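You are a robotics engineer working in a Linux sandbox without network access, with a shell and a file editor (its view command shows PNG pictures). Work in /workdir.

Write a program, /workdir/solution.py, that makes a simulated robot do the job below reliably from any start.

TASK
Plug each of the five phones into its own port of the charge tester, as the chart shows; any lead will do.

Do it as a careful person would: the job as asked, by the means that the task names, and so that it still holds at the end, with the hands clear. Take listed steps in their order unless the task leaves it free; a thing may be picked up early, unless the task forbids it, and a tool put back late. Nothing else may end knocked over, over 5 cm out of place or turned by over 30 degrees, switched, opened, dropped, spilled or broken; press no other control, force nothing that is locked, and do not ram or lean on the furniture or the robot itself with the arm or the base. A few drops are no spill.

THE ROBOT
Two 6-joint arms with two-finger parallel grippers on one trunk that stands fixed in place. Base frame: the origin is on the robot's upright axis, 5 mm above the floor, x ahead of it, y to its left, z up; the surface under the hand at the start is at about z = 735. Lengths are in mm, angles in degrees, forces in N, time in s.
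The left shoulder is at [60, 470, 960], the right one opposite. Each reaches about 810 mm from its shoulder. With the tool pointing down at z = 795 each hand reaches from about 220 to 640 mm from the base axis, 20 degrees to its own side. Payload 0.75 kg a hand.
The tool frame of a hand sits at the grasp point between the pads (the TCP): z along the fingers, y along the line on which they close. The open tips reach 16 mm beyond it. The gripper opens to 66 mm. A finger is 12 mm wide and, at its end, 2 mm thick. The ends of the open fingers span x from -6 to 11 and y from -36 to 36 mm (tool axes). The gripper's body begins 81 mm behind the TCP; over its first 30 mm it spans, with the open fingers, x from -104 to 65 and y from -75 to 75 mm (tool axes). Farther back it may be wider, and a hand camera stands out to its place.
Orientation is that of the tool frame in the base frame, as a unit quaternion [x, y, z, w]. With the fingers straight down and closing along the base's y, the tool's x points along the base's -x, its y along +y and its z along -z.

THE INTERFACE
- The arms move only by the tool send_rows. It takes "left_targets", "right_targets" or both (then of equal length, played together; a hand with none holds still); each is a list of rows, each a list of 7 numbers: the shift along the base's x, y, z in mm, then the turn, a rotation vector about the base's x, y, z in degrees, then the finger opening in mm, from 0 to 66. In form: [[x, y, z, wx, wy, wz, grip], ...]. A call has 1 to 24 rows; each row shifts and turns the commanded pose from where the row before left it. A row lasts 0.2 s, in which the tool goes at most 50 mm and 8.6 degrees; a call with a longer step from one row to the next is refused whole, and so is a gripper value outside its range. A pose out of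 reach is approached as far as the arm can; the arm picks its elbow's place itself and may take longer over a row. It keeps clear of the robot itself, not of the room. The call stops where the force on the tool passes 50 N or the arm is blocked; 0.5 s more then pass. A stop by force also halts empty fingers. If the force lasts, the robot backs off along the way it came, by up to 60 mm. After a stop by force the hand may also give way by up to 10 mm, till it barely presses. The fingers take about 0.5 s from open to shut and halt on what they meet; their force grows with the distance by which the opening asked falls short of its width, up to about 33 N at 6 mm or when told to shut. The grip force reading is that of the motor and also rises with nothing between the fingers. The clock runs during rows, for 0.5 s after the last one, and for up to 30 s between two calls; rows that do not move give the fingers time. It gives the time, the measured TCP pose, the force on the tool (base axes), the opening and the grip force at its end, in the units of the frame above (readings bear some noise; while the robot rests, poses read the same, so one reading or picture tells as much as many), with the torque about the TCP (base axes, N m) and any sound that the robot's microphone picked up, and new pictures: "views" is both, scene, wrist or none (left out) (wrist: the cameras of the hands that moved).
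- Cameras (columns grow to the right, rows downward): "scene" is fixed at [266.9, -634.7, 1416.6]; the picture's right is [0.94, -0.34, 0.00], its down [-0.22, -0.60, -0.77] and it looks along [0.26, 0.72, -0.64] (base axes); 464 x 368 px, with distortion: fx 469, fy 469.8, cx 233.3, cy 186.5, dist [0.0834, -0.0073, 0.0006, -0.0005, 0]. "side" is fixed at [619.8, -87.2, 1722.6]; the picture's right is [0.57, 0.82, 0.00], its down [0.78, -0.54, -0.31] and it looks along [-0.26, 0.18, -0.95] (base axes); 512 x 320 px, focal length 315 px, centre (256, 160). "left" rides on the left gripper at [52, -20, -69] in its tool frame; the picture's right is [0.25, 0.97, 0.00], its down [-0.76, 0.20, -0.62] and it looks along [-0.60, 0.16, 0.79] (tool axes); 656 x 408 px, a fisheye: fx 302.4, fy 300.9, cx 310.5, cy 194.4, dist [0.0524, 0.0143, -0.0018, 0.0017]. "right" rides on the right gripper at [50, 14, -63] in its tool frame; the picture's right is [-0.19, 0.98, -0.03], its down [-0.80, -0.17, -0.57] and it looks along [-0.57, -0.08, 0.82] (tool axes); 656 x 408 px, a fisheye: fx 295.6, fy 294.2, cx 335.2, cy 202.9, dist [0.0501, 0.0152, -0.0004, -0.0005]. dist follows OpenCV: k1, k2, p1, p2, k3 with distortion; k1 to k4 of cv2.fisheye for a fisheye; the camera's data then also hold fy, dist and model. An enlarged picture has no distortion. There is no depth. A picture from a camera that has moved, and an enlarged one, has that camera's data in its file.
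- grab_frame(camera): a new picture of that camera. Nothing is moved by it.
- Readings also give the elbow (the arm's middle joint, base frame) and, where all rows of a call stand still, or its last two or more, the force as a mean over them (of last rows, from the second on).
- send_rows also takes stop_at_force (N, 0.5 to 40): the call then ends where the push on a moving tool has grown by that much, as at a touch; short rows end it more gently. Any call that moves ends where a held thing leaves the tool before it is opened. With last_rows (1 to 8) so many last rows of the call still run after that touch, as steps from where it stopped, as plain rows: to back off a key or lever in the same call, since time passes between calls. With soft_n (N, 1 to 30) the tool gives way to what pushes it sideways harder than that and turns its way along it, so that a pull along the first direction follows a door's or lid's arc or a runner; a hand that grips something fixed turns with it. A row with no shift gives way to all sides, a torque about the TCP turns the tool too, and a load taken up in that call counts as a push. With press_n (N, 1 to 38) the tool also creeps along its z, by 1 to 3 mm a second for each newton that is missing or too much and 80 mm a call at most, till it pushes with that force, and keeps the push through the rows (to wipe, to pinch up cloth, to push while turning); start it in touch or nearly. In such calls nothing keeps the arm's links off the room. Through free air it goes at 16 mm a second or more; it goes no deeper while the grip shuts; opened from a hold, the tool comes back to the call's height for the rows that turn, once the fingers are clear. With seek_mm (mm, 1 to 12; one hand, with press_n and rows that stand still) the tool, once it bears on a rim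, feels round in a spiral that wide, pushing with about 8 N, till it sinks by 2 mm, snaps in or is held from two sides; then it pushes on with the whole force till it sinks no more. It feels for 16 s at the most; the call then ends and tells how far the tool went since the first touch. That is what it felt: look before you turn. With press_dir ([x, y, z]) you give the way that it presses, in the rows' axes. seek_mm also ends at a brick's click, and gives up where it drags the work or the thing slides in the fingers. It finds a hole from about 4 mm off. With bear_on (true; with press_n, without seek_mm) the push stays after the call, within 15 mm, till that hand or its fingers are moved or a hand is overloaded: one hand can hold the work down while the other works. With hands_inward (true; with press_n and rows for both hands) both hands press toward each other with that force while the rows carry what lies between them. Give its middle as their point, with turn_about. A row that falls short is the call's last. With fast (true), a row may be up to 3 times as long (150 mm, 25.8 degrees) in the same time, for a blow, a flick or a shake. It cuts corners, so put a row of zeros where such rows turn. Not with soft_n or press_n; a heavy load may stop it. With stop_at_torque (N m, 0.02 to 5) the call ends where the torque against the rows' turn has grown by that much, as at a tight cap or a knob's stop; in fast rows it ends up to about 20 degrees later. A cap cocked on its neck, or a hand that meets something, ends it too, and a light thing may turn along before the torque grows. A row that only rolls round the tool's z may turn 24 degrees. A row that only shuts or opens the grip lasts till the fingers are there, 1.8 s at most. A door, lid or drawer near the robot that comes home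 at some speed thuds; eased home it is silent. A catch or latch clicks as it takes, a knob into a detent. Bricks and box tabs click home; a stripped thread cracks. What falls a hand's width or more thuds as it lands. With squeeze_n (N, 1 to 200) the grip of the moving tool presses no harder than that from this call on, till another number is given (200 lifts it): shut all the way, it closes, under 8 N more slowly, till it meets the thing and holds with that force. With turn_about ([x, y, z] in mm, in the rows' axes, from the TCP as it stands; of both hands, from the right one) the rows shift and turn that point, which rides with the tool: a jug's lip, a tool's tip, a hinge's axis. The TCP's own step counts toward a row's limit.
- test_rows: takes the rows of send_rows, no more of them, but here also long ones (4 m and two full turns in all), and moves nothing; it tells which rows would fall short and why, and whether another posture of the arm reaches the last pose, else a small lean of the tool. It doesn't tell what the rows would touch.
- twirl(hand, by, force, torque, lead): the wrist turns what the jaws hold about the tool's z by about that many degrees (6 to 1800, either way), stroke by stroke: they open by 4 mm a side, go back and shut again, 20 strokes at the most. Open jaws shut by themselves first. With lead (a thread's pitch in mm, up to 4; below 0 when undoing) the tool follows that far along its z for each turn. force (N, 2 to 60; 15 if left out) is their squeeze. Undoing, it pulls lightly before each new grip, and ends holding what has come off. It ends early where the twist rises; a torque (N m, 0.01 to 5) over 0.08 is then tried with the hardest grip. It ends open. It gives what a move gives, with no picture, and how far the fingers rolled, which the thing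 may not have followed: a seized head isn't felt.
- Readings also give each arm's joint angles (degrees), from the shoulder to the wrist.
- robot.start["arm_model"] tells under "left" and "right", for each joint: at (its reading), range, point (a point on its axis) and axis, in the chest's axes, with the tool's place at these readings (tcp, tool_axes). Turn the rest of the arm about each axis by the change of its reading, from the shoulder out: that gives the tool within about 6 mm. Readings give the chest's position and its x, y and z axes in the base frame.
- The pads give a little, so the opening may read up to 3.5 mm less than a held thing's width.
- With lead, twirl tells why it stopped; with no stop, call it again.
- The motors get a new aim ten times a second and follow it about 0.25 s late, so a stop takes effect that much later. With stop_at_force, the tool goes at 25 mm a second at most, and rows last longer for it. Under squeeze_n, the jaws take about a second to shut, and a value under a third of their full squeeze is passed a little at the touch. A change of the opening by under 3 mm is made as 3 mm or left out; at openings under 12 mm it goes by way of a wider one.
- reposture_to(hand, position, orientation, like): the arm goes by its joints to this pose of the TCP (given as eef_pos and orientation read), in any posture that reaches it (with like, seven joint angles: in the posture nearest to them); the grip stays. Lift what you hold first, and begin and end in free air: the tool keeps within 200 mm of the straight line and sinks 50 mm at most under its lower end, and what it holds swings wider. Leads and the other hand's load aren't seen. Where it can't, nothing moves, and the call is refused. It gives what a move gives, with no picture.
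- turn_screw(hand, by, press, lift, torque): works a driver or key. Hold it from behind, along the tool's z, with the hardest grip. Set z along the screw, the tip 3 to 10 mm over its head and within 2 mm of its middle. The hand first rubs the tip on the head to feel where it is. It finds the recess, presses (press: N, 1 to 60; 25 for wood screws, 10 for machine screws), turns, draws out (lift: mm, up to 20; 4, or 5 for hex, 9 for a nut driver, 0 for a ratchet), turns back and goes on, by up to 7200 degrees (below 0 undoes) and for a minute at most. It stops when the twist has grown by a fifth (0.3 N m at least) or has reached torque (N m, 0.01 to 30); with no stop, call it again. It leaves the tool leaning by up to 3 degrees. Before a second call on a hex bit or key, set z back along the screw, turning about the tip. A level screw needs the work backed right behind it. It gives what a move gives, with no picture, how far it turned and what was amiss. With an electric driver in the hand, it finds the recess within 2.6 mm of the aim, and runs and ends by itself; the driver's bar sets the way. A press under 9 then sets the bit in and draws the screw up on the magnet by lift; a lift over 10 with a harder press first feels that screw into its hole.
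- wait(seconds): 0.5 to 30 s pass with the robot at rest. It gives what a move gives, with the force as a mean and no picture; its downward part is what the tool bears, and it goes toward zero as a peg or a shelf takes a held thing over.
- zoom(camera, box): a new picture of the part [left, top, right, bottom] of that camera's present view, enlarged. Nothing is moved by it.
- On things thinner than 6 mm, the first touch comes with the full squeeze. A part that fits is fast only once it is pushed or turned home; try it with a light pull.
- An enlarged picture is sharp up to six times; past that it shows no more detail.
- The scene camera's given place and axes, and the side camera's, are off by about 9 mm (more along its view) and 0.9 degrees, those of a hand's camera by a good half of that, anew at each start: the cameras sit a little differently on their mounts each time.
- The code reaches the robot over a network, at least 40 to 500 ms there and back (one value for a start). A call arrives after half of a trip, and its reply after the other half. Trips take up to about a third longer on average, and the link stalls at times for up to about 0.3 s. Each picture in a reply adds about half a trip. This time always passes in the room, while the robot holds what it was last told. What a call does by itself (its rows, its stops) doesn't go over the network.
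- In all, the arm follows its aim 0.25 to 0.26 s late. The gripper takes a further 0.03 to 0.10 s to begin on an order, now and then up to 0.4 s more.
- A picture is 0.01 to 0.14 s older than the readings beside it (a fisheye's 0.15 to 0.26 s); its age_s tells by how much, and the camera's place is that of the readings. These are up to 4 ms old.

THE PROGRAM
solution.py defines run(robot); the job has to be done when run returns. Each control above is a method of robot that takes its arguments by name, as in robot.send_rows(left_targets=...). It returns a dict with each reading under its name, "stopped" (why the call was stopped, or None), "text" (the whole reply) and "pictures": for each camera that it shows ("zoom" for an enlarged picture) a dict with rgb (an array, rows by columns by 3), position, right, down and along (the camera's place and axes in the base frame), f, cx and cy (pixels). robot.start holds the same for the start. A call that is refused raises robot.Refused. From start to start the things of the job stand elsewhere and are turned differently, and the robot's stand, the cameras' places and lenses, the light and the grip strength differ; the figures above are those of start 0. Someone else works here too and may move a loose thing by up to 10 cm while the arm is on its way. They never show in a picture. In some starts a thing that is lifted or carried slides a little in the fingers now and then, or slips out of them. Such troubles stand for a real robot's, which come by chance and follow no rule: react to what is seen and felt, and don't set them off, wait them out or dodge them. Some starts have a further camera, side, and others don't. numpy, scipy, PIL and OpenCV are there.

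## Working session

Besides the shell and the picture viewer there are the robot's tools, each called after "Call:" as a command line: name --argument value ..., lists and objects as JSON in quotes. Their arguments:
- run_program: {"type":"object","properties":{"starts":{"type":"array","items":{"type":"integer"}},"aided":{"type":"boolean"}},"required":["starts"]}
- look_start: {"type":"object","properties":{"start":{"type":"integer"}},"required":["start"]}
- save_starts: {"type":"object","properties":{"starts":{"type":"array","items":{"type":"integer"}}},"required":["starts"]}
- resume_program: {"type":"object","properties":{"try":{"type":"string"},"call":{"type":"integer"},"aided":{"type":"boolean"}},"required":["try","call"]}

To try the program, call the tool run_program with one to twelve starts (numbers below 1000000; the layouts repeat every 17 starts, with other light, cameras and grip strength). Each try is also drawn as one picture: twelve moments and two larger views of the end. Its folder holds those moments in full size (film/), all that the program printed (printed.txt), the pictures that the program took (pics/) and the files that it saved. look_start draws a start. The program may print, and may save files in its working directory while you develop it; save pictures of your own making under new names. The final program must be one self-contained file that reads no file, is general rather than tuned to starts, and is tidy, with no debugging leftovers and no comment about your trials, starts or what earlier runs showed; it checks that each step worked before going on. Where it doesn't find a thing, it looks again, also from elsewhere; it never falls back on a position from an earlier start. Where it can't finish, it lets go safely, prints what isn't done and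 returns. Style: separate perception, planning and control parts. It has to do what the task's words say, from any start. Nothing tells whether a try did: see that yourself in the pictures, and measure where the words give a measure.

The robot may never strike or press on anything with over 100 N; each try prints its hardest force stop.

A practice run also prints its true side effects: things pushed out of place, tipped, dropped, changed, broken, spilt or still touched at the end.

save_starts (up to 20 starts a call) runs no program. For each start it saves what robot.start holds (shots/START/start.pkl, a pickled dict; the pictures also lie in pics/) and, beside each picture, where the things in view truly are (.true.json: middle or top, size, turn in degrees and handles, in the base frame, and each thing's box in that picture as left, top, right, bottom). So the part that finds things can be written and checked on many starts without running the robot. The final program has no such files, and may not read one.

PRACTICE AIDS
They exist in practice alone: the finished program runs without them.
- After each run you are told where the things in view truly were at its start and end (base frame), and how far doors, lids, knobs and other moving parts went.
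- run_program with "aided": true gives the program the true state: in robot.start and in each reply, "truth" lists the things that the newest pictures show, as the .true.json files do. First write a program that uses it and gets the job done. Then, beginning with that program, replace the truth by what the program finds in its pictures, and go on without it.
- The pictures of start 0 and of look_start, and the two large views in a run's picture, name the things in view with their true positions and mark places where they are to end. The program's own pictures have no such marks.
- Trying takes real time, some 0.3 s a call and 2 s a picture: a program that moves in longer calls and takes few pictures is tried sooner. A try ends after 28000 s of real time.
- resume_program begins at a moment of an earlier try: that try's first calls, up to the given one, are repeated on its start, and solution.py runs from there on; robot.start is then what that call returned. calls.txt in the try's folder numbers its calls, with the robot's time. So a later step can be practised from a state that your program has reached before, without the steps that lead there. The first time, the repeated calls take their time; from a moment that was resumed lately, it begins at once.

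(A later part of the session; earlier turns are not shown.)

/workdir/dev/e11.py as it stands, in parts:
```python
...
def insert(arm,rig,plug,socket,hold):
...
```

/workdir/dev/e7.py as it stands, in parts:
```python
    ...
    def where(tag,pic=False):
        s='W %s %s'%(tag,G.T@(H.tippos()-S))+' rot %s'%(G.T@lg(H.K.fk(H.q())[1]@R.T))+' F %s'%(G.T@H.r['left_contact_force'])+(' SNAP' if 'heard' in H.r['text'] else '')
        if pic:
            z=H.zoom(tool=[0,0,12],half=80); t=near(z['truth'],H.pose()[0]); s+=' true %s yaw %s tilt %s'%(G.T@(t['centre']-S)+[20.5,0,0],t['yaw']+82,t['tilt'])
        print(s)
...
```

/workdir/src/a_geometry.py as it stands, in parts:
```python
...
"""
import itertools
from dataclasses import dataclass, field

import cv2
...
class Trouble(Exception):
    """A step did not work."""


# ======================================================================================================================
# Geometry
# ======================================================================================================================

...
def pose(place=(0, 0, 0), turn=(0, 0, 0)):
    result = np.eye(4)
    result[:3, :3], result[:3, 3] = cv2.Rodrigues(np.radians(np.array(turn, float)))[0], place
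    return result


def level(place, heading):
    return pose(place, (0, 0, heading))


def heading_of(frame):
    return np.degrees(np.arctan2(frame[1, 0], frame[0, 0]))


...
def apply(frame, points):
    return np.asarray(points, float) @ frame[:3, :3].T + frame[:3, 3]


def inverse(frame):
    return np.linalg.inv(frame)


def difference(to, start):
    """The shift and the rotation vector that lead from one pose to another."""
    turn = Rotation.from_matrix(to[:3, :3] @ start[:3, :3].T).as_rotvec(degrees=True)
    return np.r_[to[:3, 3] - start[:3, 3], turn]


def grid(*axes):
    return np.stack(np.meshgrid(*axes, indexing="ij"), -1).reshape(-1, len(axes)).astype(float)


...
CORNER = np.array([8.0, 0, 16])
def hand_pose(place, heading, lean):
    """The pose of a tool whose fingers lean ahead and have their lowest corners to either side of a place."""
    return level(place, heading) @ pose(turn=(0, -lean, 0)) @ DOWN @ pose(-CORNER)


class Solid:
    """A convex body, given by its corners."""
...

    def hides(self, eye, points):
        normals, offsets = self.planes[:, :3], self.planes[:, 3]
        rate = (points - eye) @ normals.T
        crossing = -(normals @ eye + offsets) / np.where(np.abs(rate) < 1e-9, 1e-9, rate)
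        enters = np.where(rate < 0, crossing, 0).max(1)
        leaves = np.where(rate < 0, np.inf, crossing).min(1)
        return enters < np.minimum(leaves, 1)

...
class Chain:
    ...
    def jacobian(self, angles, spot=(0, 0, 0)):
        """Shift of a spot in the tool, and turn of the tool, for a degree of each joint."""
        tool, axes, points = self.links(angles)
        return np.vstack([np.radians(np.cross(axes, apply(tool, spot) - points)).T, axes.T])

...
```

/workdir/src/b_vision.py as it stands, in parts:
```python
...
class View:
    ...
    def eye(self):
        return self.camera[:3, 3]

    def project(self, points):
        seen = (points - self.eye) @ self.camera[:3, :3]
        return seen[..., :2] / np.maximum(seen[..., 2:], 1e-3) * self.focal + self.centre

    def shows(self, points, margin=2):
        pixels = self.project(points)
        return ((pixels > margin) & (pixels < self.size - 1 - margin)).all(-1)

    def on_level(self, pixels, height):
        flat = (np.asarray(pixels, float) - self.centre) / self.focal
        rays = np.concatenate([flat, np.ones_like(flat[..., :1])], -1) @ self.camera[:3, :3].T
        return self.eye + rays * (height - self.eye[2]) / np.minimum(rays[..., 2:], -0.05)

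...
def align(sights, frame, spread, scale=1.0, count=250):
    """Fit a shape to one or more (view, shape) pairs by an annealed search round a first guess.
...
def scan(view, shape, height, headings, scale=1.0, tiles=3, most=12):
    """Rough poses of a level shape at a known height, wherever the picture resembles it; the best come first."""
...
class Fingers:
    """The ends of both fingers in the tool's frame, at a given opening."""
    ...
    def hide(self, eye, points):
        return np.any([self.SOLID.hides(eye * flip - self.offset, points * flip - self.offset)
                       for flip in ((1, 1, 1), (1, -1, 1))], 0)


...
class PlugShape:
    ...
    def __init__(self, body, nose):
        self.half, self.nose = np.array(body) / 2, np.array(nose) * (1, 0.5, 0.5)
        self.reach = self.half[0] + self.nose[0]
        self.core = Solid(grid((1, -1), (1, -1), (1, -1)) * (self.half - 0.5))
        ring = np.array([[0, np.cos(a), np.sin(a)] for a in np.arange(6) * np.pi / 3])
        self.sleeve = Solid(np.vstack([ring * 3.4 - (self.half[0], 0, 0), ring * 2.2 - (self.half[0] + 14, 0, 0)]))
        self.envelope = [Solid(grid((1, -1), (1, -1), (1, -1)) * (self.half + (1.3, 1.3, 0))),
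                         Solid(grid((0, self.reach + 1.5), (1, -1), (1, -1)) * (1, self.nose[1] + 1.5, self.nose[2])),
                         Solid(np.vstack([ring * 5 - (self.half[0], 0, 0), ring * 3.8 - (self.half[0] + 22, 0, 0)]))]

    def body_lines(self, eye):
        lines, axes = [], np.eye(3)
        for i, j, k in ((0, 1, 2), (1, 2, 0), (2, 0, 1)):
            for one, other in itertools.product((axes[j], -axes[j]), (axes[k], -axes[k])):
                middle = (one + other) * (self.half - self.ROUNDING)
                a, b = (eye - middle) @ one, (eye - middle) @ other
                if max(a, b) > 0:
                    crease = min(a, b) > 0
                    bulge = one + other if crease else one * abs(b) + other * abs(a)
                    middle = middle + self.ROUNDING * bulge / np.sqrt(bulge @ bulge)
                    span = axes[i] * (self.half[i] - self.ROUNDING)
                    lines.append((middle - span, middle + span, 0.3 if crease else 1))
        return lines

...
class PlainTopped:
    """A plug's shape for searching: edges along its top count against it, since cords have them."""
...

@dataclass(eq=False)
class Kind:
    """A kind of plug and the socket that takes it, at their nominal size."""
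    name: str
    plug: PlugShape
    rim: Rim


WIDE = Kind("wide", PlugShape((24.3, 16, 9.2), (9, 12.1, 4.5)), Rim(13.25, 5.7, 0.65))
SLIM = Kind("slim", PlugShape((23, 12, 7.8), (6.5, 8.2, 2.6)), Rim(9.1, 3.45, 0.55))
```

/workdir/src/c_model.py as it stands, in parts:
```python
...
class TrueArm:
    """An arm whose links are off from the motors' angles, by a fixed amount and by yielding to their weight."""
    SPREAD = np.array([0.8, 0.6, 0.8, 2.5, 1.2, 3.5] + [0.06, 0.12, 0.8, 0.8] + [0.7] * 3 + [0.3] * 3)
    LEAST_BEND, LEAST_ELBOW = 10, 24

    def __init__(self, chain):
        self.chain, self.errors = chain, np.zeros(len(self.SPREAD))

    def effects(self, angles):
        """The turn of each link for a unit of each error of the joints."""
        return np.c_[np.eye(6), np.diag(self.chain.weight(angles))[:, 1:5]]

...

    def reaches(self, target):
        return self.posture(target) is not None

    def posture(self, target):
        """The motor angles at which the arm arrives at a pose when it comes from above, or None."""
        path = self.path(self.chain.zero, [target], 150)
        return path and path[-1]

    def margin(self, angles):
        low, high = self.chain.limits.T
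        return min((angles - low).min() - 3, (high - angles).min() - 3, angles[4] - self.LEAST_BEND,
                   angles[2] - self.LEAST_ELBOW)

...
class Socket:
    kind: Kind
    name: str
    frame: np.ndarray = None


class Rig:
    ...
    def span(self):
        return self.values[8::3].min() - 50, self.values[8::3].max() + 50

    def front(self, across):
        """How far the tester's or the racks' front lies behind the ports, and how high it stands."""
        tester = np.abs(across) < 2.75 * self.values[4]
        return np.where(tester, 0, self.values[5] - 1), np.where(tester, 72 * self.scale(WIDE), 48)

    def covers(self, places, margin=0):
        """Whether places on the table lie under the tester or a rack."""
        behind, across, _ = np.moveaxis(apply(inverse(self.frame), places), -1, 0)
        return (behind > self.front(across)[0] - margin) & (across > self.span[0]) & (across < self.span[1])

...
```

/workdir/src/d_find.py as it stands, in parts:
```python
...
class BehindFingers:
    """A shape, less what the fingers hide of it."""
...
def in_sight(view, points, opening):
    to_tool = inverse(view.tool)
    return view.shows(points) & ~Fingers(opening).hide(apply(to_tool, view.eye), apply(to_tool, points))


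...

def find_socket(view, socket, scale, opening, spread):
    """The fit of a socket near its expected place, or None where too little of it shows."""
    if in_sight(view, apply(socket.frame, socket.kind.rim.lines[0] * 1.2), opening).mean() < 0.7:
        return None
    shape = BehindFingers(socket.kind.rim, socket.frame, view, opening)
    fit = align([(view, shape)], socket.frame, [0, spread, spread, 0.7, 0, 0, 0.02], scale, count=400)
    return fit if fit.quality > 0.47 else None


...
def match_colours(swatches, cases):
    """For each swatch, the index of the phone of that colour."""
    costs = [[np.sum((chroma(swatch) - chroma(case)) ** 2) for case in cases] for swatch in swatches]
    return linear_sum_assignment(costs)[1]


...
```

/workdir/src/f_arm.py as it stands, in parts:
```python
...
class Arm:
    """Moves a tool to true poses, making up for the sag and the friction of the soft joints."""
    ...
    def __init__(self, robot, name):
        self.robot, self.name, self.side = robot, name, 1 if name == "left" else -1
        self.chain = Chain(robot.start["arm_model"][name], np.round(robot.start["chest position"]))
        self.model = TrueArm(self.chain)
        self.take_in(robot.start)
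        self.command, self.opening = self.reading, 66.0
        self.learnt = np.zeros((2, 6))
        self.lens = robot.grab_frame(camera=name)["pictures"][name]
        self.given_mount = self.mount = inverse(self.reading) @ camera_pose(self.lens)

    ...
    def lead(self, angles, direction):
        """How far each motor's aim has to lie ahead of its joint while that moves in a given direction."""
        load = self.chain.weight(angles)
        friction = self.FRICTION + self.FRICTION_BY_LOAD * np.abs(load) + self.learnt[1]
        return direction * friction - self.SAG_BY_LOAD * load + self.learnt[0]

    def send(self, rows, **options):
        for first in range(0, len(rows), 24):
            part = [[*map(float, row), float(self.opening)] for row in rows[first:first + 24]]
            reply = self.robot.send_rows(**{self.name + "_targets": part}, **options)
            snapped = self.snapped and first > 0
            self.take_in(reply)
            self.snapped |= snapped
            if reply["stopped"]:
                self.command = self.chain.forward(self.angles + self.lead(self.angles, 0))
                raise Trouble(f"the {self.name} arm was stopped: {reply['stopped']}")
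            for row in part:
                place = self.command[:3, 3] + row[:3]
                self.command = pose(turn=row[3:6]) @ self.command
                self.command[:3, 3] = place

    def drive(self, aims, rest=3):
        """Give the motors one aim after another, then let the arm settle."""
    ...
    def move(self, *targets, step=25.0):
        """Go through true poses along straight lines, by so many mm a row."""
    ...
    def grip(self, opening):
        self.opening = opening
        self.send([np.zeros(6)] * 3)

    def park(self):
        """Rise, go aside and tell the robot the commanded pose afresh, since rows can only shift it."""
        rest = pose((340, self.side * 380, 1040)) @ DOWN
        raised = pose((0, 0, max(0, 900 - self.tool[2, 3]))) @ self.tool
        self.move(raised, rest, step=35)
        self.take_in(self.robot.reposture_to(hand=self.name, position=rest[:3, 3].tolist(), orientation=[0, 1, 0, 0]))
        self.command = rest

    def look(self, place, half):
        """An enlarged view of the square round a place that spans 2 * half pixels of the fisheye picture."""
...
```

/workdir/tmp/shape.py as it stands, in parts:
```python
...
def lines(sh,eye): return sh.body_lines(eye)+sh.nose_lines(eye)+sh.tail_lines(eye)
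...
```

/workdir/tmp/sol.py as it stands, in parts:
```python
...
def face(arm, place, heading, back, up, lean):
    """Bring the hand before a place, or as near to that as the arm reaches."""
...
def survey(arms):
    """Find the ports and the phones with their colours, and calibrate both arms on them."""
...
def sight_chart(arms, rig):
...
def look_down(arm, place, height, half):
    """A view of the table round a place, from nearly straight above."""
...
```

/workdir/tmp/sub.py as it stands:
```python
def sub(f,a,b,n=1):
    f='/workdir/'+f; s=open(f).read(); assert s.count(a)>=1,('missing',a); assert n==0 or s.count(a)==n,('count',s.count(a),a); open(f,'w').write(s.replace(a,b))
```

View /workdir/tmp/m.png

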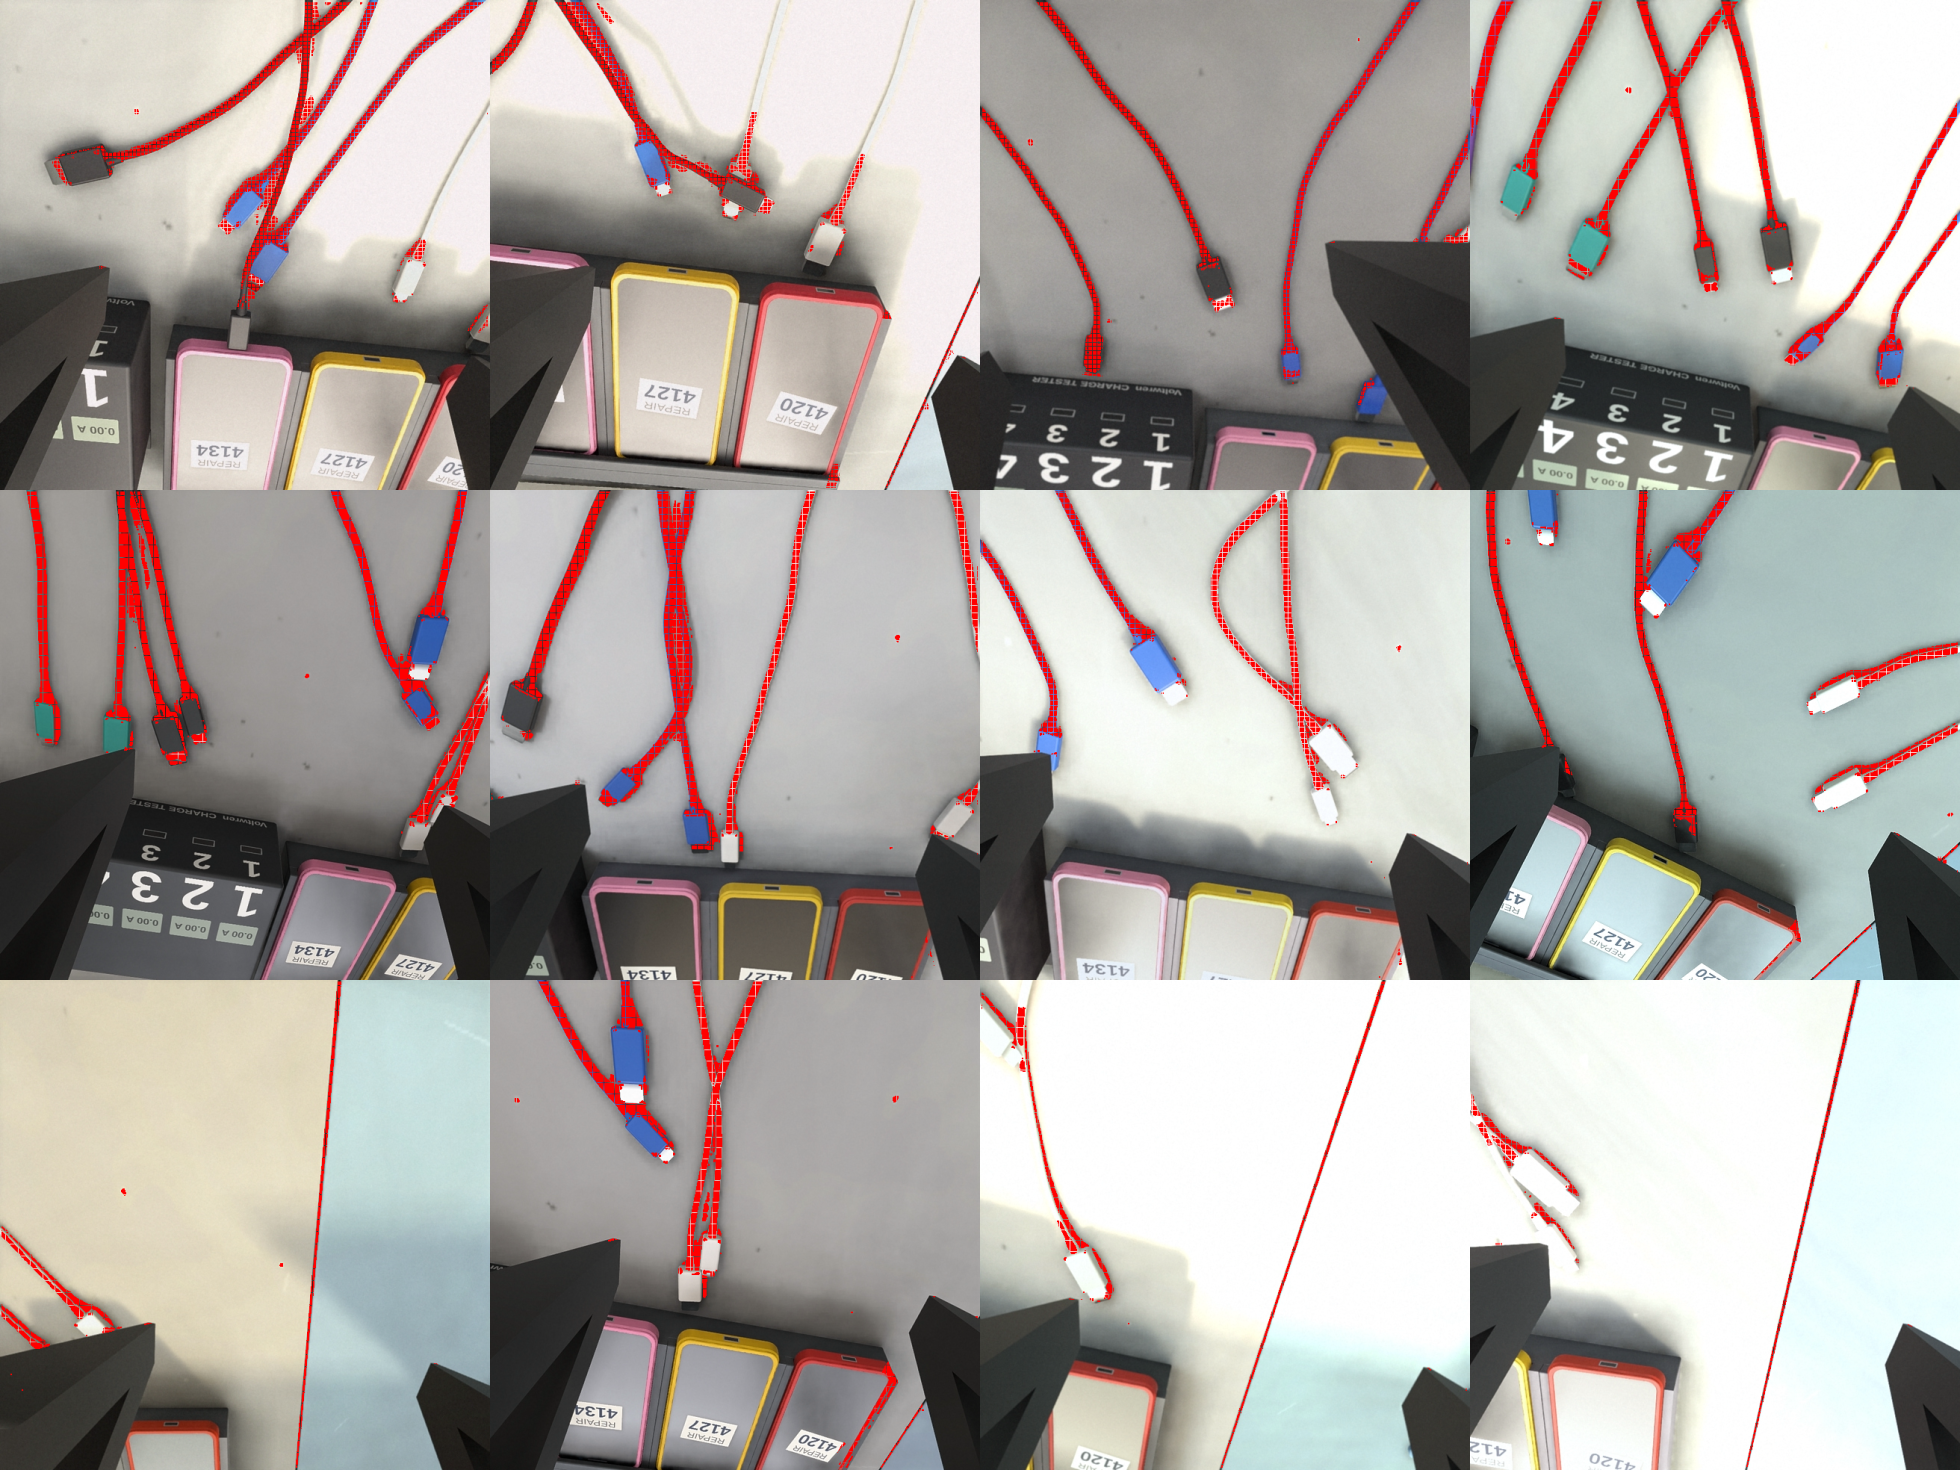

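```bash
cd /workdir && cat > tmp/ed.py <<'E'
from sub import sub
s=open('src/d_find.py').read()
a=s.index('@dataclass(eq=False)\nclass Plug:')
s=s[:a]+'''@dataclass(eq=False)
class Plug:
    kind: Kind
    colour: str
    frame: np.ndarray
    scale: float
    merit: float = 0
    marks: np.ndarray = None

    @property
    def place(self):
        return self.frame[:3, 3]

    @property
    def half(self):
        return self.kind.plug.half * self.scale

    @property
    def corners(self):
        x, y, z = self.half
        return apply(self.frame, grid((-x - 5, 0, x + 5), (-y, y), (z,)))

    @property
    def footprint(self):
        x, y, _ = self.half
        return apply(self.frame, grid(np.arange(-x, x + 6), np.linspace(-y, y, 14), (0,)))

    def __str__(self):
        return f"{self.colour} {self.kind.name} plug"


def table_colour(view, place):
    spots = grid(np.arange(-35, 36, 5), np.arange(-35, 36, 5), (-4,)) + place
    colours = view.colours(spots)[view.shows(spots)]
    return np.median(colours[colours.sum(1) >= np.percentile(colours.sum(1), 40)], 0)


def colour_name(colours, table):
    hue, saturation, value = cv2.cvtColor(np.float32([[np.median(colours, 0) / (table + 1)]]), cv2.COLOR_RGB2HSV)[0, 0]
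    if saturation < 0.25 or saturation * value < 0.14:
        return "black" if value < 0.63 else "white"
    names = ("red", "orange", "yellow", "green", "blue", "purple", "pink", "red")
    return names[np.searchsorted((12, 40, 75, 202, 242, 305, 345), hue)]


def judge_plug(view, kind, fit, scale):
    """The plug that a fit stands for. Its sleeve tells its colour, since its flat top may mirror the light."""
    x, y, z = kind.plug.half * fit.scale
    table = table_colour(view, fit.place)
    top, sleeve = (colour_name(view.colours(apply(fit.frame, spots)), table)
                   for spots in (grid(np.linspace(3 - x, x - 3, 6), np.linspace(2.5 - y, y - 2.5, 5), (z,)),
                                 grid(-x - np.arange(2, 9), (-0.8, 0, 0.8), (1,))))
    return Plug(kind, sleeve, fit.frame, scale, fit.quality - 0.12 * (top != sleeve) - 0.06 * (sleeve == "white"))


def find_plugs(view, rig, opening, known):
    """The plugs in a view of the table; those that are known are looked for with special care."""
    candidates = []
    for kind in (WIDE, SLIM):
        shape, scale = PlainTopped(kind.plug), rig.scale(kind)
        height = rig.table + kind.plug.half[2] * scale
        guesses = [(frame, 1.5) for frame in scan(view, shape, height, np.arange(-180, 180, 10), scale, 4, 36)]
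        guesses += [(level((*plug.place[:2], height), heading_of(plug.frame)), 3) for plug in known if plug.kind is kind]
        for frame, spread in guesses:
            if not rig.covers(frame[:3, 3]) and in_sight(view, Plug(kind, "", frame, scale).corners, opening).all():
                fit = align([(view, shape)], frame, [spread, spread, 0, 0, 0, 6, 0.015], scale, count=100)
                candidates.append(judge_plug(view, kind, fit, scale))
    plugs = []
    for plug in sorted(candidates, key=lambda plug: -plug.merit):
        if plug.merit > 0.28 and all(np.linalg.norm(plug.place - other.place) > 11 for other in plugs):
            plugs.append(plug)
    return plugs


def find_marks(view, rig, opening):
    """The spots of the table at which something narrow lies, and for each how far it may be a shadow's fringe."""
    shrink = 1.5 * np.linalg.norm(view.on_level(view.centre, rig.table) - view.eye) / view.focal
    image = cv2.GaussianBlur(cv2.resize(view.rgb, None, fx=shrink, fy=shrink, interpolation=cv2.INTER_AREA), (0, 0), 0.7)
    broad, thin = (cv2.getStructuringElement(cv2.MORPH_ELLIPSE, (n, n)) for n in (35, 11))
    ground = cv2.medianBlur(image.astype(np.uint8), 75) + np.float32(1)
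    share = image / np.minimum(cv2.morphologyEx(image, cv2.MORPH_CLOSE, broad) + 1, 1.1 * ground)
    grey = image.mean(2)
    coloured = (share.min(2) < 0.72 * share.max(2)) & (np.ptp(share, axis=2) > 0.15)
    bright = (grey > 1.07 * cv2.morphologyEx(grey, cv2.MORPH_OPEN, thin)) & (grey > 0.97 * ground.mean(2))
    mask = cv2.morphologyEx(np.uint8(coloured | bright | (share.mean(2) < 0.52)), cv2.MORPH_OPEN, np.ones((2, 2)))
    _, labels, stats, _ = cv2.connectedComponentsWithStats(mask)
    rows, columns = np.nonzero(mask & (stats[labels, 4] > 60))
    spots = view.on_level(np.c_[columns, rows] / shrink - 0.5, rig.table + 2)
    keep = in_sight(view, spots, opening - 2) & ~rig.covers(spots, 3)
    return spots[keep], np.where(coloured[rows, columns], 1.3, 3)[keep]


class Bench:
    """What is known of the loose plugs and of all else that lies on the table."""

    def __init__(self, rig):
        self.rig, self.candidates, self.mistaken = rig, [], []
        self.marks, self.watched = np.zeros((0, 3)), []

    def take_in(self, view, opening, place):
        plugs = find_plugs(view, self.rig, opening, self.candidates)
        marks, fringes = find_marks(view, self.rig, opening)
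        for plug in plugs:
            plug.merit -= 0.08 * sum(np.linalg.norm(plug.place - place) < 8 for place in self.mistaken)
            near, to_plug = np.linalg.norm(marks - plug.place, axis=1) < 50, inverse(plug.frame)
            spots = apply(to_plug, marks[near])
            own = np.any([part.hides(apply(to_plug, view.eye) / plug.scale, spots / plug.scale, fringes[near])
                          for part in plug.kind.plug.parts], 0)
            others = [apply(to_plug, other.footprint) for other in plugs if other is not plug and other.merit > 0.4]
            plug.marks = np.vstack([spots[~own], *others])
        self.candidates = plugs + [old for old in self.candidates if not in_sight(view, old.corners, opening).all()
                                   and all(np.linalg.norm(old.place - plug.place) > 11 for plug in plugs)]
        self.marks = np.vstack([self.marks[~in_sight(view, self.marks, opening)], marks[::4]]
                               + [plug.footprint[::2] for plug in plugs])
        self.watched.append(place)

    def is_fresh(self, place):
        """Whether a place was looked at from above since anything was last touched."""
        return any(np.linalg.norm((place - other)[:2]) < 50 for other in self.watched)

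    def loose_plugs(self):
        """The best candidate for each (colour, kind) that is not plugged in."""
        seated = [(socket.lead, socket.kind) for socket in self.rig.sockets]
        return {(plug.colour, plug.kind): plug for plug in sorted(self.candidates, key=lambda plug: plug.merit)
                if (plug.colour, plug.kind) not in seated}


def fit_plug(views, opening, plug, frame, spread):
    return align([(view, BehindFingers(plug.kind.plug, frame, view, opening)) for view in views], frame, spread,
                 plug.scale)


def find_held_plug(view, opening, plug, hold):
    """A held plug's pose in the tool's frame, near the one that it had; None if it doesn't show."""
    best, most = None, 0.33
    for ahead, pitch in ((0, 0), (0, -9), (0, 9), (4, 0), (-4, 0), (0, -20), (0, 20)):
        guess = view.tool @ hold @ pose((ahead, 0, 0), (0, pitch, 0))
        fit = fit_plug([view], opening, plug, guess, [1.2, 0.3, 0.8, 0.8, 2.5, 0.8, 0])
        merit = fit.quality - 0.004 * np.linalg.norm(difference(fit.frame, view.tool @ hold))
        if merit > most:
            best, most = inverse(view.tool) @ fit.frame, merit
        if most > 0.55:
            break
    return best


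class Noseless:
    """The shape of a plug that is plugged in."""

    def __init__(self, shape):
        self.shape = shape

    def outline(self, eye):
        outline = self.shape.outline(eye)
        return tuple(part[outline[0][:, 0] < self.shape.half[0] + 0.2] for part in outline)


def find_seated_plug(view, socket, scale):
    """How far the plug in a socket stands out from its home, or None if there is none."""
    home = socket.frame @ pose((-socket.kind.plug.half[0] * scale, 0, 0))
    fits = [align([(view, Noseless(socket.kind.plug))], home @ pose((-out, 0, 0)), [2, 0.8, 0.25, 1, 1, 1, 0.005], scale)
            for out in (0, 5, 12)]
    best = max(fits, key=lambda fit: fit.quality)
    return best if best.quality > 0.33 else None


'''
open('src/d_find.py','w').write(s)
sub('src/a_geometry.py','''    def hides(self, eye, points):
        normals, offsets = self.planes[:, :3], self.planes[:, 3]
''','''    def hides(self, eye, points, margins=0):
        normals, offsets = self.planes[:, :3], self.planes[:, 3] - np.reshape(margins, (-1, 1))
''')
s=open('src/b_vision.py').read()
a=s.index('        self.envelope ='); b=s.index('\n    def body_lines')
s=s[:a]+'''        self.parts = [Solid(grid((1, -1), (1, -1), (1, -1)) * self.half),
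                      Solid(grid((0, self.reach), (1, -1), (1, -1)) * (1, *self.nose[1:])),
                      Solid(np.vstack([ring * 3.6 - (self.half[0], 0, 0), ring * 2.6 - (self.half[0] + 22, 0, 0)]))]
'''+s[b:]
open('src/b_vision.py','w').write(s)
sub('src/c_model.py','''    frame: np.ndarray = None
''','''    frame: np.ndarray = None
    lead: str = None
''')
sub('src/d_find.py','opening).mean() < 0.7:','opening).mean() < least:')
sub('src/d_find.py','def find_socket(view, socket, scale, opening, spread):','def find_socket(view, socket, scale, opening, spread, least=0.7):')
sub('src/c_model.py','''    def reaches(self, target):
        return self.posture(target) is not None

    def posture(self, target):
        """The motor angles at which the arm arrives at a pose when it comes from above, or None."""
        path = self.path(self.chain.zero, [target], 150)
        return path and path[-1]
''','''    def reaches(self, *targets):
        """Whether the arm, coming from above, gets to each of some poses with room to spare."""
        angles = self.chain.zero
        for target in targets:
            path = self.path(angles, [target], 150)
            if path is None or self.margin(path[-1]) < 7 or abs(path[-1][3]) > 125:
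                return False
            angles = path[-1]
        return True
''')
sub('src/c_model.py','LEAST_BEND, LEAST_ELBOW = 10, 24','LEAST_BEND, LEAST_ELBOW = 7, 22')
sub('src/f_arm.py','''        raised = pose((0, 0, max(0, 900 - self.tool[2, 3]))) @ self.tool
        self.move(raised, rest, step=35)
        self.take_in(self.robot.reposture_to(hand=self.name, position=rest[:3, 3].tolist(), orientation=[0, 1, 0, 0]))
        self.command = rest
''','''        self.send([(-5, self.side * 5, 25, 0, 0, 0)] * int(np.ceil((900 - self.tool[2, 3]) / 25)))
        if self.model.path(self.angles, [rest], 35):
            self.move(rest, step=35)
        self.take_in(self.robot.reposture_to(hand=self.name, position=rest[:3, 3].tolist(), orientation=[0, 1, 0, 0],
                                             like=self.robot.start[self.name + "_joint angles"]))
        self.command, self.parked = rest, True
''')
sub('src/f_arm.py','''    def send(self, rows, **options):
''','''    def send(self, rows, **options):
        self.parked = False
''')
sub('src/f_arm.py','self.command, self.opening = self.reading, 66.0','self.command, self.opening, self.parked = self.reading, 66.0, False')
E
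python3 tmp/ed.py
cat >> src/f_arm.py <<'E'

class Glide:
    """Advances a tool along a line. No joint rests or turns back on the way, so its friction stays taken up, and
    what the tool is off at one halt can be made up for on the way to the next."""
    LEAST_RATE = np.array([0.012, 0.015, 0.025, 0.04, 0.04, 0.04])

    def __init__(self, arm, way, spot=CORNER):
        self.arm, self.way, self.spot = arm, np.array(way, float), spot
        self.trim, self.push = np.zeros(6), np.zeros(6)

    def solve(self, target, distance):
        angles = self.arm.model.solve(pose(self.way * distance) @ target, self.arm.angles)
        if angles is None:
            raise Trouble(f"the {self.arm.name} arm cannot reach")
        return angles

    def run(self, target, distance, direction, rows, push):
        goal = self.solve(target, distance) + self.extra * min(distance, 0)
        aims = np.linspace(self.goal + self.push, goal + push, rows + 1)[1:]
        self.goal, self.push = goal, push
        self.arm.drive(aims + self.arm.lead(goal, direction * self.signs) + self.trim)

    def back_off(self, target, distance, rows=4):
        """Take up a place so far short of a pose."""
        rates = self.solve(target, 0) - self.solve(target, -1)
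        self.signs = np.where(rates < 0, -1, 1)
        self.extra = self.signs * np.maximum(self.LEAST_RATE - np.abs(rates), 0)
        self.goal = self.arm.angles
        self.run(target, -distance, -1, rows, 0)

    def advance(self, target, distance, rows=4, force=0):
        """Go on to so far beyond a pose, and push with a force (N) on what is met there."""
        torque = np.degrees(self.arm.chain.jacobian(self.arm.angles, self.spot)[:3]).T @ self.way * force / 1000
        self.run(target, distance, 1, rows, torque / Arm.STIFFNESS)

    def correct(self, share):
        self.trim += share * (self.goal - self.arm.angles)


E
cat > src/e_plan.py <<'E'
# ======================================================================================================================
# Planning
# ======================================================================================================================

LEANS = (28, 22, 34, 16, 38, 10)
BODY_GRIP = -3
SHIFT_COST, FAILURE_COST = 3, 2.5


@dataclass
class Pinch:
    """A way of taking a lying plug: where along it, how wide it is there and how the fingers stand."""
    plug: Plug
    part: str
    along: float
    width: float
    lean: float
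    facing: int = 1

    def tool(self, frame):
        """The tool's pose while it holds the plug in a level pose."""
        return frame @ hand_pose((self.along, 0, -self.plug.half[2]), 90 - 90 * self.facing, self.lean)

    @property
    def gaps(self):
        """The free room for the fingers to the plug's left and right."""
        x, y, _ = self.plug.marks.T
        ahead = (x - self.along) * self.facing
        beside = y[(ahead > -1.5 - 7 * np.tan(np.radians(self.lean + 11))) & (ahead < 10.5)]
        return np.array([np.sort(np.r_[np.abs(beside[beside * side > 0]) - self.width / 2, [16] * 3])[2]
                         for side in (1, -1)])

    @property
    def leeways(self):
        return np.clip((self.gaps - 2.5) / 2, 1.5, 5)

    @property
    def opening(self):
        return self.width + self.leeways.sum()

    def landing(self, table):
        """The tool's pose when the open fingers stand on the table."""
        flat = level((*self.plug.place[:2], table + self.plug.half[2]), heading_of(self.plug.frame))
        return self.tool(flat @ pose((0, self.leeways @ (0.5, -0.5), 0)))

    @property
    def risk(self):
        return np.interp(self.gaps, (1.5, 3.5, 5.5, 9), (8, 5, 1.3, 0)).sum()


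def body_pinches(plug):
    return [Pinch(plug, "body", along, 2 * plug.half[1], lean) for along in (BODY_GRIP, -7, 0) for lean in LEANS]


def any_pinches(plug):
    x, y, _ = plug.half
    parts = (("body", 0, 2 * y), ("sleeve", -x - 7, 5.8), ("nose", x + 7, 2 * plug.kind.plug.nose[1] * plug.scale))
    return [Pinch(plug, part, middle - facing * (5 - lean / 12), width, lean, facing)
            for part, middle, width in parts for facing in (1, -1) for lean in (15, 0, 28, 37)]


def obstacles(rig):
    """Points on the fronts of the tester and the racks, and on the plugs in them."""
    across = np.arange(*rig.span, 6.0)
    behind, height = rig.front(across)
    points = [apply(rig.frame, np.c_[behind, across, rig.table - rig.frame[2, 3] + height * part])
              for part in (0.1, 0.4, 0.7, 1)]
    return np.vstack(points + [apply(socket.frame, grid((-38, -24, -12), (-7, 0, 7), (-4, 4)))
                               for socket in rig.sockets if socket.lead])


def hand_is_clear(tool, opening, points):
    """Whether neither the fingers nor the gripper's body and camera touch any of some points."""
    fingers = Solid(np.vstack([grid(xs, (-opening / 2 - thick, opening / 2 + thick), (z,))
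                               for xs, thick, z in (((-2, 8), 2, 16), ((-13, 14), 15, -14), ((-25, 25), 35, -81))]))
    body = Solid(grid((-104, 75), (-75, 75), (-75, -200)))
    points = apply(inverse(tool), points)
    return min(fingers.distance(points).min(), body.distance(points).min()) > 2


def raised(frame, height):
    return pose((0, 0, height)) @ frame


def distance_to_line(points, start, end):
    part = np.clip((points - start) @ (end - start) / np.sum((end - start) ** 2), 0, 1)
    return np.linalg.norm(points - start - np.outer(part, end - start), axis=1)


@dataclass
class Step:
    """Take a plug, and either plug it into a socket or lay it down in a better pose."""
    cost: float
    arm: object
    pinch: Pinch
    socket: Socket
    rest: np.ndarray = None


class Planner:
    def __init__(self, arms, rig, bench, pairs):
        self.arms, self.rig, self.bench, self.pairs = arms, rig, bench, pairs
        self.failures = collections.Counter()

    def wishes(self):
        """The socket for each loose plug. A lead with one end in is bound; the others go where their way is short."""
        plugs = self.bench.loose_plugs()
        leads = {socket.lead: pair for pair in self.pairs for socket in pair if socket.lead}
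        colours = sorted({colour for colour, _ in plugs} - set(leads))
        pairs = [pair for pair in self.pairs if pair not in leads.values()]

        def way(colour, socket):
            plug = plugs.get((colour, socket.kind)) or plugs.get((colour, WIDE)) or plugs[colour, SLIM]
            return np.sum((plug.place - socket.frame[:3, 3]) ** 2) - 1e6 * plug.merit

        costs = np.reshape([sum(way(colour, socket) for socket in pair) for colour in colours for pair in pairs],
                           (len(colours), len(pairs)))
        leads.update({colours[i]: pairs[j] for i, j in zip(*linear_sum_assignment(costs))})
        return [(plugs[colour, socket.kind], socket) for colour, pair in leads.items() for socket in pair
                if (colour, socket.kind) in plugs]

    def price(self, pinch):
        return pinch.risk + FAILURE_COST * self.failures[str(pinch.plug), pinch.part]

    def arms_for(self, place):
        return sorted(self.arms, key=lambda arm: -arm.side * place[1])

    @functools.cache
    def serves(self, arm, socket, lean):
        home = socket.frame @ hand_pose((BODY_GRIP - 12, 0, -4), 0, lean)
        return arm.model.reaches(pose(-30 * socket.frame[:3, 0]) @ home, pose(3 * socket.frame[:3, 0]) @ home)

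    def takers(self, pinches):
        """Each (arm, pinch) that can be carried out, the safest first."""
        points = obstacles(self.rig)
        for pinch in sorted(pinches, key=lambda pinch: round(2 * self.price(pinch))):
            landing = pinch.landing(self.rig.table)
            if hand_is_clear(landing, pinch.opening, points):
                for arm in self.arms_for(pinch.plug.place):
                    yield arm, pinch, functools.partial(arm.model.reaches, raised(landing, 80), landing)

    def plugging(self, plug, socket):
        for arm, pinch, in_reach in self.takers(body_pinches(plug)):
            if self.serves(arm, socket, pinch.lean) and in_reach():
                return Step(self.price(pinch), arm, pinch, socket)
        return None

    def resting_places(self, plug, socket):
        """Level poses before the rig, each with how cluttered and how far out of the way it is; the best first."""
        rests = []
        ends = [other.frame[:3, 3] for other in self.rig.sockets if other.lead == plug.colour]
        for spot in apply(self.rig.frame, grid((-85, -110, -135, -160, -185), np.arange(*self.rig.span, 12.0), (0,))):
            spot[2] = self.rig.table + plug.half[2]
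            way = np.linalg.norm(spot - plug.place)
            if 25 < way < 350 and all(np.linalg.norm(spot - end) < 350 for end in ends):
                near = self.bench.marks[np.abs(self.bench.marks - spot).max(1) < 45]
                for turn in (0, -20, 20, -45, 45, -80, 80, -120, 120):
                    rest = level(spot, heading_of(socket.frame) + turn)
                    x, y, _ = apply(inverse(rest), near).T
                    clutter = np.exp(-((x + 3) / 20) ** 4 - (y / 21) ** 4).sum()
                    rests.append((np.sqrt(clutter) / 2 + way / 80 + (turn / 40) ** 2, rest))
        return sorted(rests, key=lambda pair: pair[0])

    def can_plug_from(self, rest, plug, socket):
        return any(self.serves(arm, socket, pinch.lean) and arm.model.reaches(
            *(pose(shift) @ pinch.tool(rest) for shift in ((5, -5 * arm.side, 80), (5, -5 * arm.side, 0))))
                   for arm in self.arms for pinch in body_pinches(plug)[:3])

    def shifting(self, plug, socket):
        """Lay a plug where it can be taken for plugging, or failing that, nearer to that."""
        rests = self.resting_places(plug, socket)
        good = list(itertools.islice((pair for pair in rests if self.can_plug_from(pair[1], plug, socket)), 60))
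        for choices in (good, rests[::12]):
            for arm, pinch, in_reach in self.takers(any_pinches(plug)):
                for _, rest in choices if in_reach() else ():
                    if arm.model.reaches(pinch.landing(self.rig.table), raised(pinch.tool(rest), 60), pinch.tool(rest)):
                        return Step(SHIFT_COST + self.price(pinch), arm, pinch, socket, rest)
        return None

    def hindrance(self, plug, socket):
        """How much a plug's cord will be in the way of the loose plugs once it is plugged in."""
        others = np.reshape([other.place[:2] for other in self.bench.loose_plugs().values() if other is not plug], (-1, 2))
        course = [socket.frame[:2, 3], apply(socket.frame, (-90, 0, 0))[:2], apply(plug.frame, (-170, 0, 0))[:2]]
        gaps = np.minimum(distance_to_line(others, *course[:2]), distance_to_line(others, *course[1:]))
        return 2 * np.exp(-(gaps / 28) ** 2).sum()

    def next_step(self):
        options = []
        for plug, socket in self.wishes():
            extra = self.hindrance(plug, socket) + 0.3 * (not self.bench.is_fresh(plug.place)) + 4 * (plug.merit < 0.38)
            step = self.plugging(plug, socket)
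            if step:
                options.append((step.cost + extra, plug, socket, step))
            options.append((SHIFT_COST + min(map(self.price, any_pinches(plug))) + extra, plug, socket, None))
        for _, plug, socket, step in sorted(options, key=lambda option: option[0]):
            step = step or self.shifting(plug, socket)
            if step:
                return step
        return None


E
cat > src/h_handle.py <<'E'
# ======================================================================================================================
# Control: handling a plug
# ======================================================================================================================

PAD_GIVE = 1.15


class Grasp:
    """Takes a plug off the table and keeps track of its pose in the fingers."""

    def __init__(self, arm, rig, pinch):
        self.arm, self.rig, self.pinch, self.plug = arm, rig, pinch, pinch.plug
        self.hold = None

    def sight(self, views, spread):
        views.append(self.arm.look(self.plug.place, 80))
        fit = fit_plug(views, self.arm.width, self.plug, self.plug.frame, spread)
        if fit.quality < 0.33:
            raise NotThere(f"the {self.plug} is not where it was seen")
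        self.plug.frame = fit.frame

    def land(self):
        """Set the open fingers down on the table to either side of the plug."""
        arm, table, views = self.arm, self.rig.table, []
        arm.opening = self.pinch.opening
        arm.move(raised(self.pinch.landing(table), 80), raised(self.pinch.landing(table), 50))
        self.sight(views, [3, 3, 0.5, 2, 2, 4, 0.005])
        glide = Glide(arm, (0, 0, -1))
        glide.back_off(self.pinch.landing(table), 30)
        glide.advance(self.pinch.landing(table), -17)
        glide.correct(0.8)
        self.sight(views, [1, 1, 1, 3, 3, 1, 0.005])
        landing = self.pinch.landing(table)
        glide.advance(landing, -11, rows=3)
        glide.correct(0.5)
        glide.advance(landing, 1.2)
        if apply(arm.tool, CORNER)[2] > max(table + 2.5, self.plug.place[2] + 0.5):
            raise Trouble(f"a finger did not get down beside the {self.plug}")

    def close(self):
        self.arm.grip(0)
        excess = self.arm.width + PAD_GIVE - self.pinch.width
        if not -2 < excess < (0.8 if self.pinch.part == "body" else 1.8):
            raise Trouble(f"the fingers closed to {self.arm.width} mm, which is not the {self.plug}")
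        if self.plug.kind is SLIM and self.pinch.part == "body":
            self.rig.slim_scales += [(self.arm.width + PAD_GIVE) / (2 * SLIM.plug.half[1])] * 2
            self.plug.scale = self.rig.scale(SLIM)
        seen = inverse(self.arm.tool) @ self.plug.frame
        pitch = -np.degrees(np.arcsin(self.plug.frame[2, 0]))
        self.hold = inverse(self.pinch.tool(np.eye(4))) @ pose(turn=(0, pitch, 0))
        self.hold[[0, 2], 3] = seen[[0, 2], 3]

    def lift(self):
        """Draw the plug out from under whatever hangs over it, and raise it."""
        behind = apply(inverse(self.rig.frame), self.plug.place)[0]
        drawn = pose(-self.rig.frame[:3, 0] * max(behind + 60, 10)) @ self.arm.tool
        self.arm.move(raised(self.arm.tool, 5), raised(drawn, 12), raised(drawn, 58), step=12)

    def take(self):
        self.land()
        self.close()
        self.lift()

    def check(self, view):
        """See how the plug lies in the fingers now."""
        hold = find_held_plug(view, self.arm.width, self.plug, self.hold)
        if hold is None or self.arm.width < self.pinch.width - 3.5:
            raise Trouble(f"the {self.plug} has slipped in the fingers")
        self.hold = hold

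    def lay_down(self, rest):
        down = raised(self.pinch.tool(rest), 1.5)
        self.arm.move(raised(down, 56), step=18)
        self.arm.move(down, step=8)
        self.plug.frame = rest

    def let_go(self):
        arm = self.arm
        if arm.opening == 0:
            arm.grip(max(arm.width, self.pinch.width) + 7)
        self.hold = None
        back = -arm.tool[:3, 2]
        arm.send([(*back * 8, 0, 0, 0)] * 3 + [(*back * 6 + (0, 0, 12), 0, 0, 0)] * 3 + [np.zeros(6)] * 2)


class Insertion:
    """Finds a socket's mouth with the nose of a held plug, and presses the plug home."""
    OFFSETS = grid(np.arange(-3, 3.1, 0.2), np.arange(-3, 3.1, 0.2))
    CATCH = 0.95

    def __init__(self, grasp, socket):
        self.grasp, self.arm, self.socket = grasp, grasp.arm, socket
        self.mouth, self.touched = socket.frame.copy(), False
        self.length = socket.kind.plug.nose[0] * grasp.plug.scale
        self.glide = Glide(self.arm, socket.frame[:3, 0], self.tip[:3, 3])
        self.odds = (1 + (self.OFFSETS ** 2 / (0.8, 1.2)).sum(1)) ** -3.0

    @property
    def tip(self):
        return self.grasp.hold @ pose((self.socket.kind.plug.reach * self.grasp.plug.scale, 0, 0))

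    @property
    def offset(self):
        """Where the nose's tip is, seen from the mouth."""
        return (inverse(self.mouth) @ self.arm.tool @ self.tip)[:3, 3]

    def tool_at(self, *offset):
        return self.mouth @ pose(offset) @ inverse(self.tip)

    def lookout(self):
        """The tool's pose from which the camera sees most of the socket between the fingers."""
        rim = apply(self.mouth, self.socket.kind.rim.lines[0] * 1.5)
        return min((self.tool_at(-15, aside, -2) for aside in range(-9, 10)),
                   key=lambda tool: Fingers(self.arm.width).hide(self.arm.mount[:3, 3], apply(inverse(tool), rim)).sum())

    def sight(self):
        """Measure the plug and the mouth in one picture. A phone may have slid along its rack."""
        view = self.arm.look(apply(self.arm.tool @ self.grasp.hold, (5, 0, 1)), 60)
        self.grasp.check(view)
        fit = find_socket(view, replace(self.socket, frame=self.mouth), self.grasp.plug.scale, self.arm.width, 1.5, 0.45)
        if fit and self.socket.kind is SLIM and (self.touched or abs(fit.place[2] - self.mouth[2, 3]) > 0.9):
            self.mouth[:3, 3] = view.on_level(view.project(fit.place), self.mouth[2, 3])
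        elif fit:
            self.mouth[:3, 3] = fit.place
        return fit is not None

    def catches(self, offset):
        return 1 / (1 + (np.abs(self.OFFSETS - offset).max(1) / self.CATCH) ** 6)

    def touch(self):
        """Set the nose on the spot where the mouth most likely is."""
        aim = max(self.OFFSETS, key=lambda offset: self.catches(offset) @ self.odds)
        target = self.tool_at(0, *aim)
        self.glide.back_off(target, 16)
        for distance, share in ((-8, 0.8), (-3.5, 0.5)):
            self.glide.advance(target, distance)
            self.glide.correct(share)
        self.glide.advance(target, 1.5)
        self.touched = True
        return target

    def press(self, target, least):
        """Push on, the harder the deeper the nose is, until the plug snaps home. Tells whether it did."""
        slack = max(0, apply(inverse(self.mouth), self.socket.frame[:3, 3])[0])
        force, (depth, *entry) = 2, self.offset
        while not self.arm.snapped and force <= max(least, np.interp(depth - slack, (1, 2.4, 2.8), (6, 10, 32))):
            self.glide.advance(target, depth + 2.5, force=force)
            gain, depth = self.offset[0] - depth, self.offset[0]
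            force += 4 * (gain < 1.2)
            if depth > slack + self.length + 6 or np.abs(self.offset[1:] - entry).max() > 3:
                break
        home = self.arm.snapped or (force > 30 and depth > slack + self.length - 1)
        if self.arm.snapped:
            self.glide.advance(target, depth + 1, rows=2, force=force + 2)
        self.odds *= 1 - 0.85 * self.catches(self.offset[1:])
        self.glide.advance(target, self.offset[0])
        return home

    def carry_out(self):
        self.arm.move(self.tool_at(-38, 0, 22), step=18)
        self.arm.move(raised(self.lookout(), 12), self.lookout(), step=10)
        self.sight()
        for attempt in range(9):
            target = self.touch()
            if self.press(target, 14 if attempt % 3 == 2 else 0):
                return
            self.glide.back_off(target, 4, rows=8)
            self.arm.move(self.tool_at(-12, 0, 0), self.lookout(), step=4)
            self.sight()
        raise Trouble(f"the {self.grasp.plug} does not go into {self.socket.name}")


def sight_seat(arm, rig, socket):
    """The fit of the plug in a socket, or None."""
    place = apply(socket.frame, (-15, 0, 0))
    face(arm, place, heading_of(socket.frame), 25, 50, 20)
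    return find_seated_plug(arm.look(place, 70), socket, rig.scale(socket.kind))


E
cat > src/i_job.py <<'E'
# ======================================================================================================================
# The job
# ======================================================================================================================

class Job:
    MOST_STEPS = 60

    def __init__(self, arms):
        self.arms = arms
        self.rig, colours = survey(arms)
        order = match_colours(sight_chart(arms, self.rig), [colours[phone] for phone in self.rig.phones])
        self.pairs = [(port, self.rig.phones[index]) for port, index in zip(self.rig.ports, order)]
        for port, phone in self.pairs:
            phone.name = f"the phone for {port.name}"
        self.bench = Bench(self.rig)
        self.planner = Planner(arms, self.rig, self.bench, self.pairs)
        self.steps = self.sweeps = 0

    @property
    def empty_sockets(self):
        return [socket for pair in self.pairs for socket in pair if not socket.lead]

    def use(self, arm):
        for other in self.arms:
            if other is not arm and not other.parked:
                other.park()
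        return arm

    def look_at(self, place, height=270):
        arm = self.use(self.planner.arms_for(place)[0])
        arm.opening = 66
        place = np.r_[place[:2], self.rig.table]
        self.bench.take_in(look_down(arm, place, height, 120), arm.width, place)

    def sweep(self):
        """Look over the table before the rig, each time from other places."""
        behind, first, height = ((-85, 10, 290), (-170, 60, 290), (-50, 50, 230), (-130, -40, 240))[self.sweeps % 4]
        self.sweeps += 1
        for across in np.arange(self.rig.span[0] + first, self.rig.span[1] + 60, 120):
            self.look_at(apply(self.rig.frame, (behind, across, 0)), height)

    def next_step(self):
        """The best step, planned on new pictures of the places that it touches."""
        while step := self.planner.next_step():
            places = [step.pinch.plug.place] + ([] if step.rest is None else [step.rest[:3, 3]])
            stale = [place for place in places if not self.bench.is_fresh(place)]
            if not stale:
                break
            self.look_at(stale[0])
        return step

    def put_back(self, grasp, socket):
        """Lay a plug that is still in the fingers on a free spot."""
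        if grasp.hold is not None and grasp.arm.width > 2:
            grasp.arm.send([(*self.rig.frame[:3, 0] * -3, 0, 0, 0)] * 8 + [np.zeros(6)] * 2)
            grasp.plug.frame = grasp.arm.tool @ grasp.hold
            for _, rest in self.planner.resting_places(grasp.plug, socket):
                if grasp.arm.model.reaches(raised(grasp.pinch.tool(rest), 60), grasp.pinch.tool(rest)):
                    return grasp.lay_down(rest)

    def carry_out(self, step):
        arm, plug = self.use(step.arm), step.pinch.plug
        grasp = Grasp(arm, self.rig, step.pinch)
        self.steps += 1
        self.bench.watched.clear()
        try:
            grasp.take()
            if step.rest is None:
                Insertion(grasp, step.socket).carry_out()
            else:
                grasp.lay_down(step.rest)
                self.planner.failures[str(plug), step.pinch.part] += 0.3
        except Trouble as trouble:
            print(f"Trying anew, since {trouble}.")
            self.planner.failures[str(plug), step.pinch.part] += 1
            if isinstance(trouble, NotThere):
                self.bench.mistaken.append(plug.place)
            with contextlib.suppress(Trouble):
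                self.put_back(grasp, step.socket)
            grasp.let_go()
            arm.park()
        else:
            grasp.let_go()
            if step.rest is None and sight_seat(arm, self.rig, step.socket):
                step.socket.lead = plug.colour
                self.bench.candidates.remove(plug)

    def inspect(self):
        """Look at every plug that was put in, and take note of those that have come out."""
        for socket in sorted(self.rig.sockets, key=lambda socket: socket.frame[1, 3]):
            if socket.lead:
                arm = self.use(self.planner.arms_for(socket.frame[:3, 3])[0])
                if not sight_seat(arm, self.rig, socket):
                    socket.lead = None

    def finish(self):
        self.sweep()
        while self.empty_sockets and self.steps < self.MOST_STEPS and self.sweeps < 10:
            step = self.next_step()
            if step:
                self.carry_out(step)
            else:
                self.sweep()
            if not self.empty_sockets:
                self.inspect()


E
python3 - <<'E'
import sys; sys.path.insert(0,'tmp')
from sub import sub
sub('src/a_geometry.py','''import itertools
from dataclasses import dataclass, field
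''','''import collections
import contextlib
import functools
import itertools
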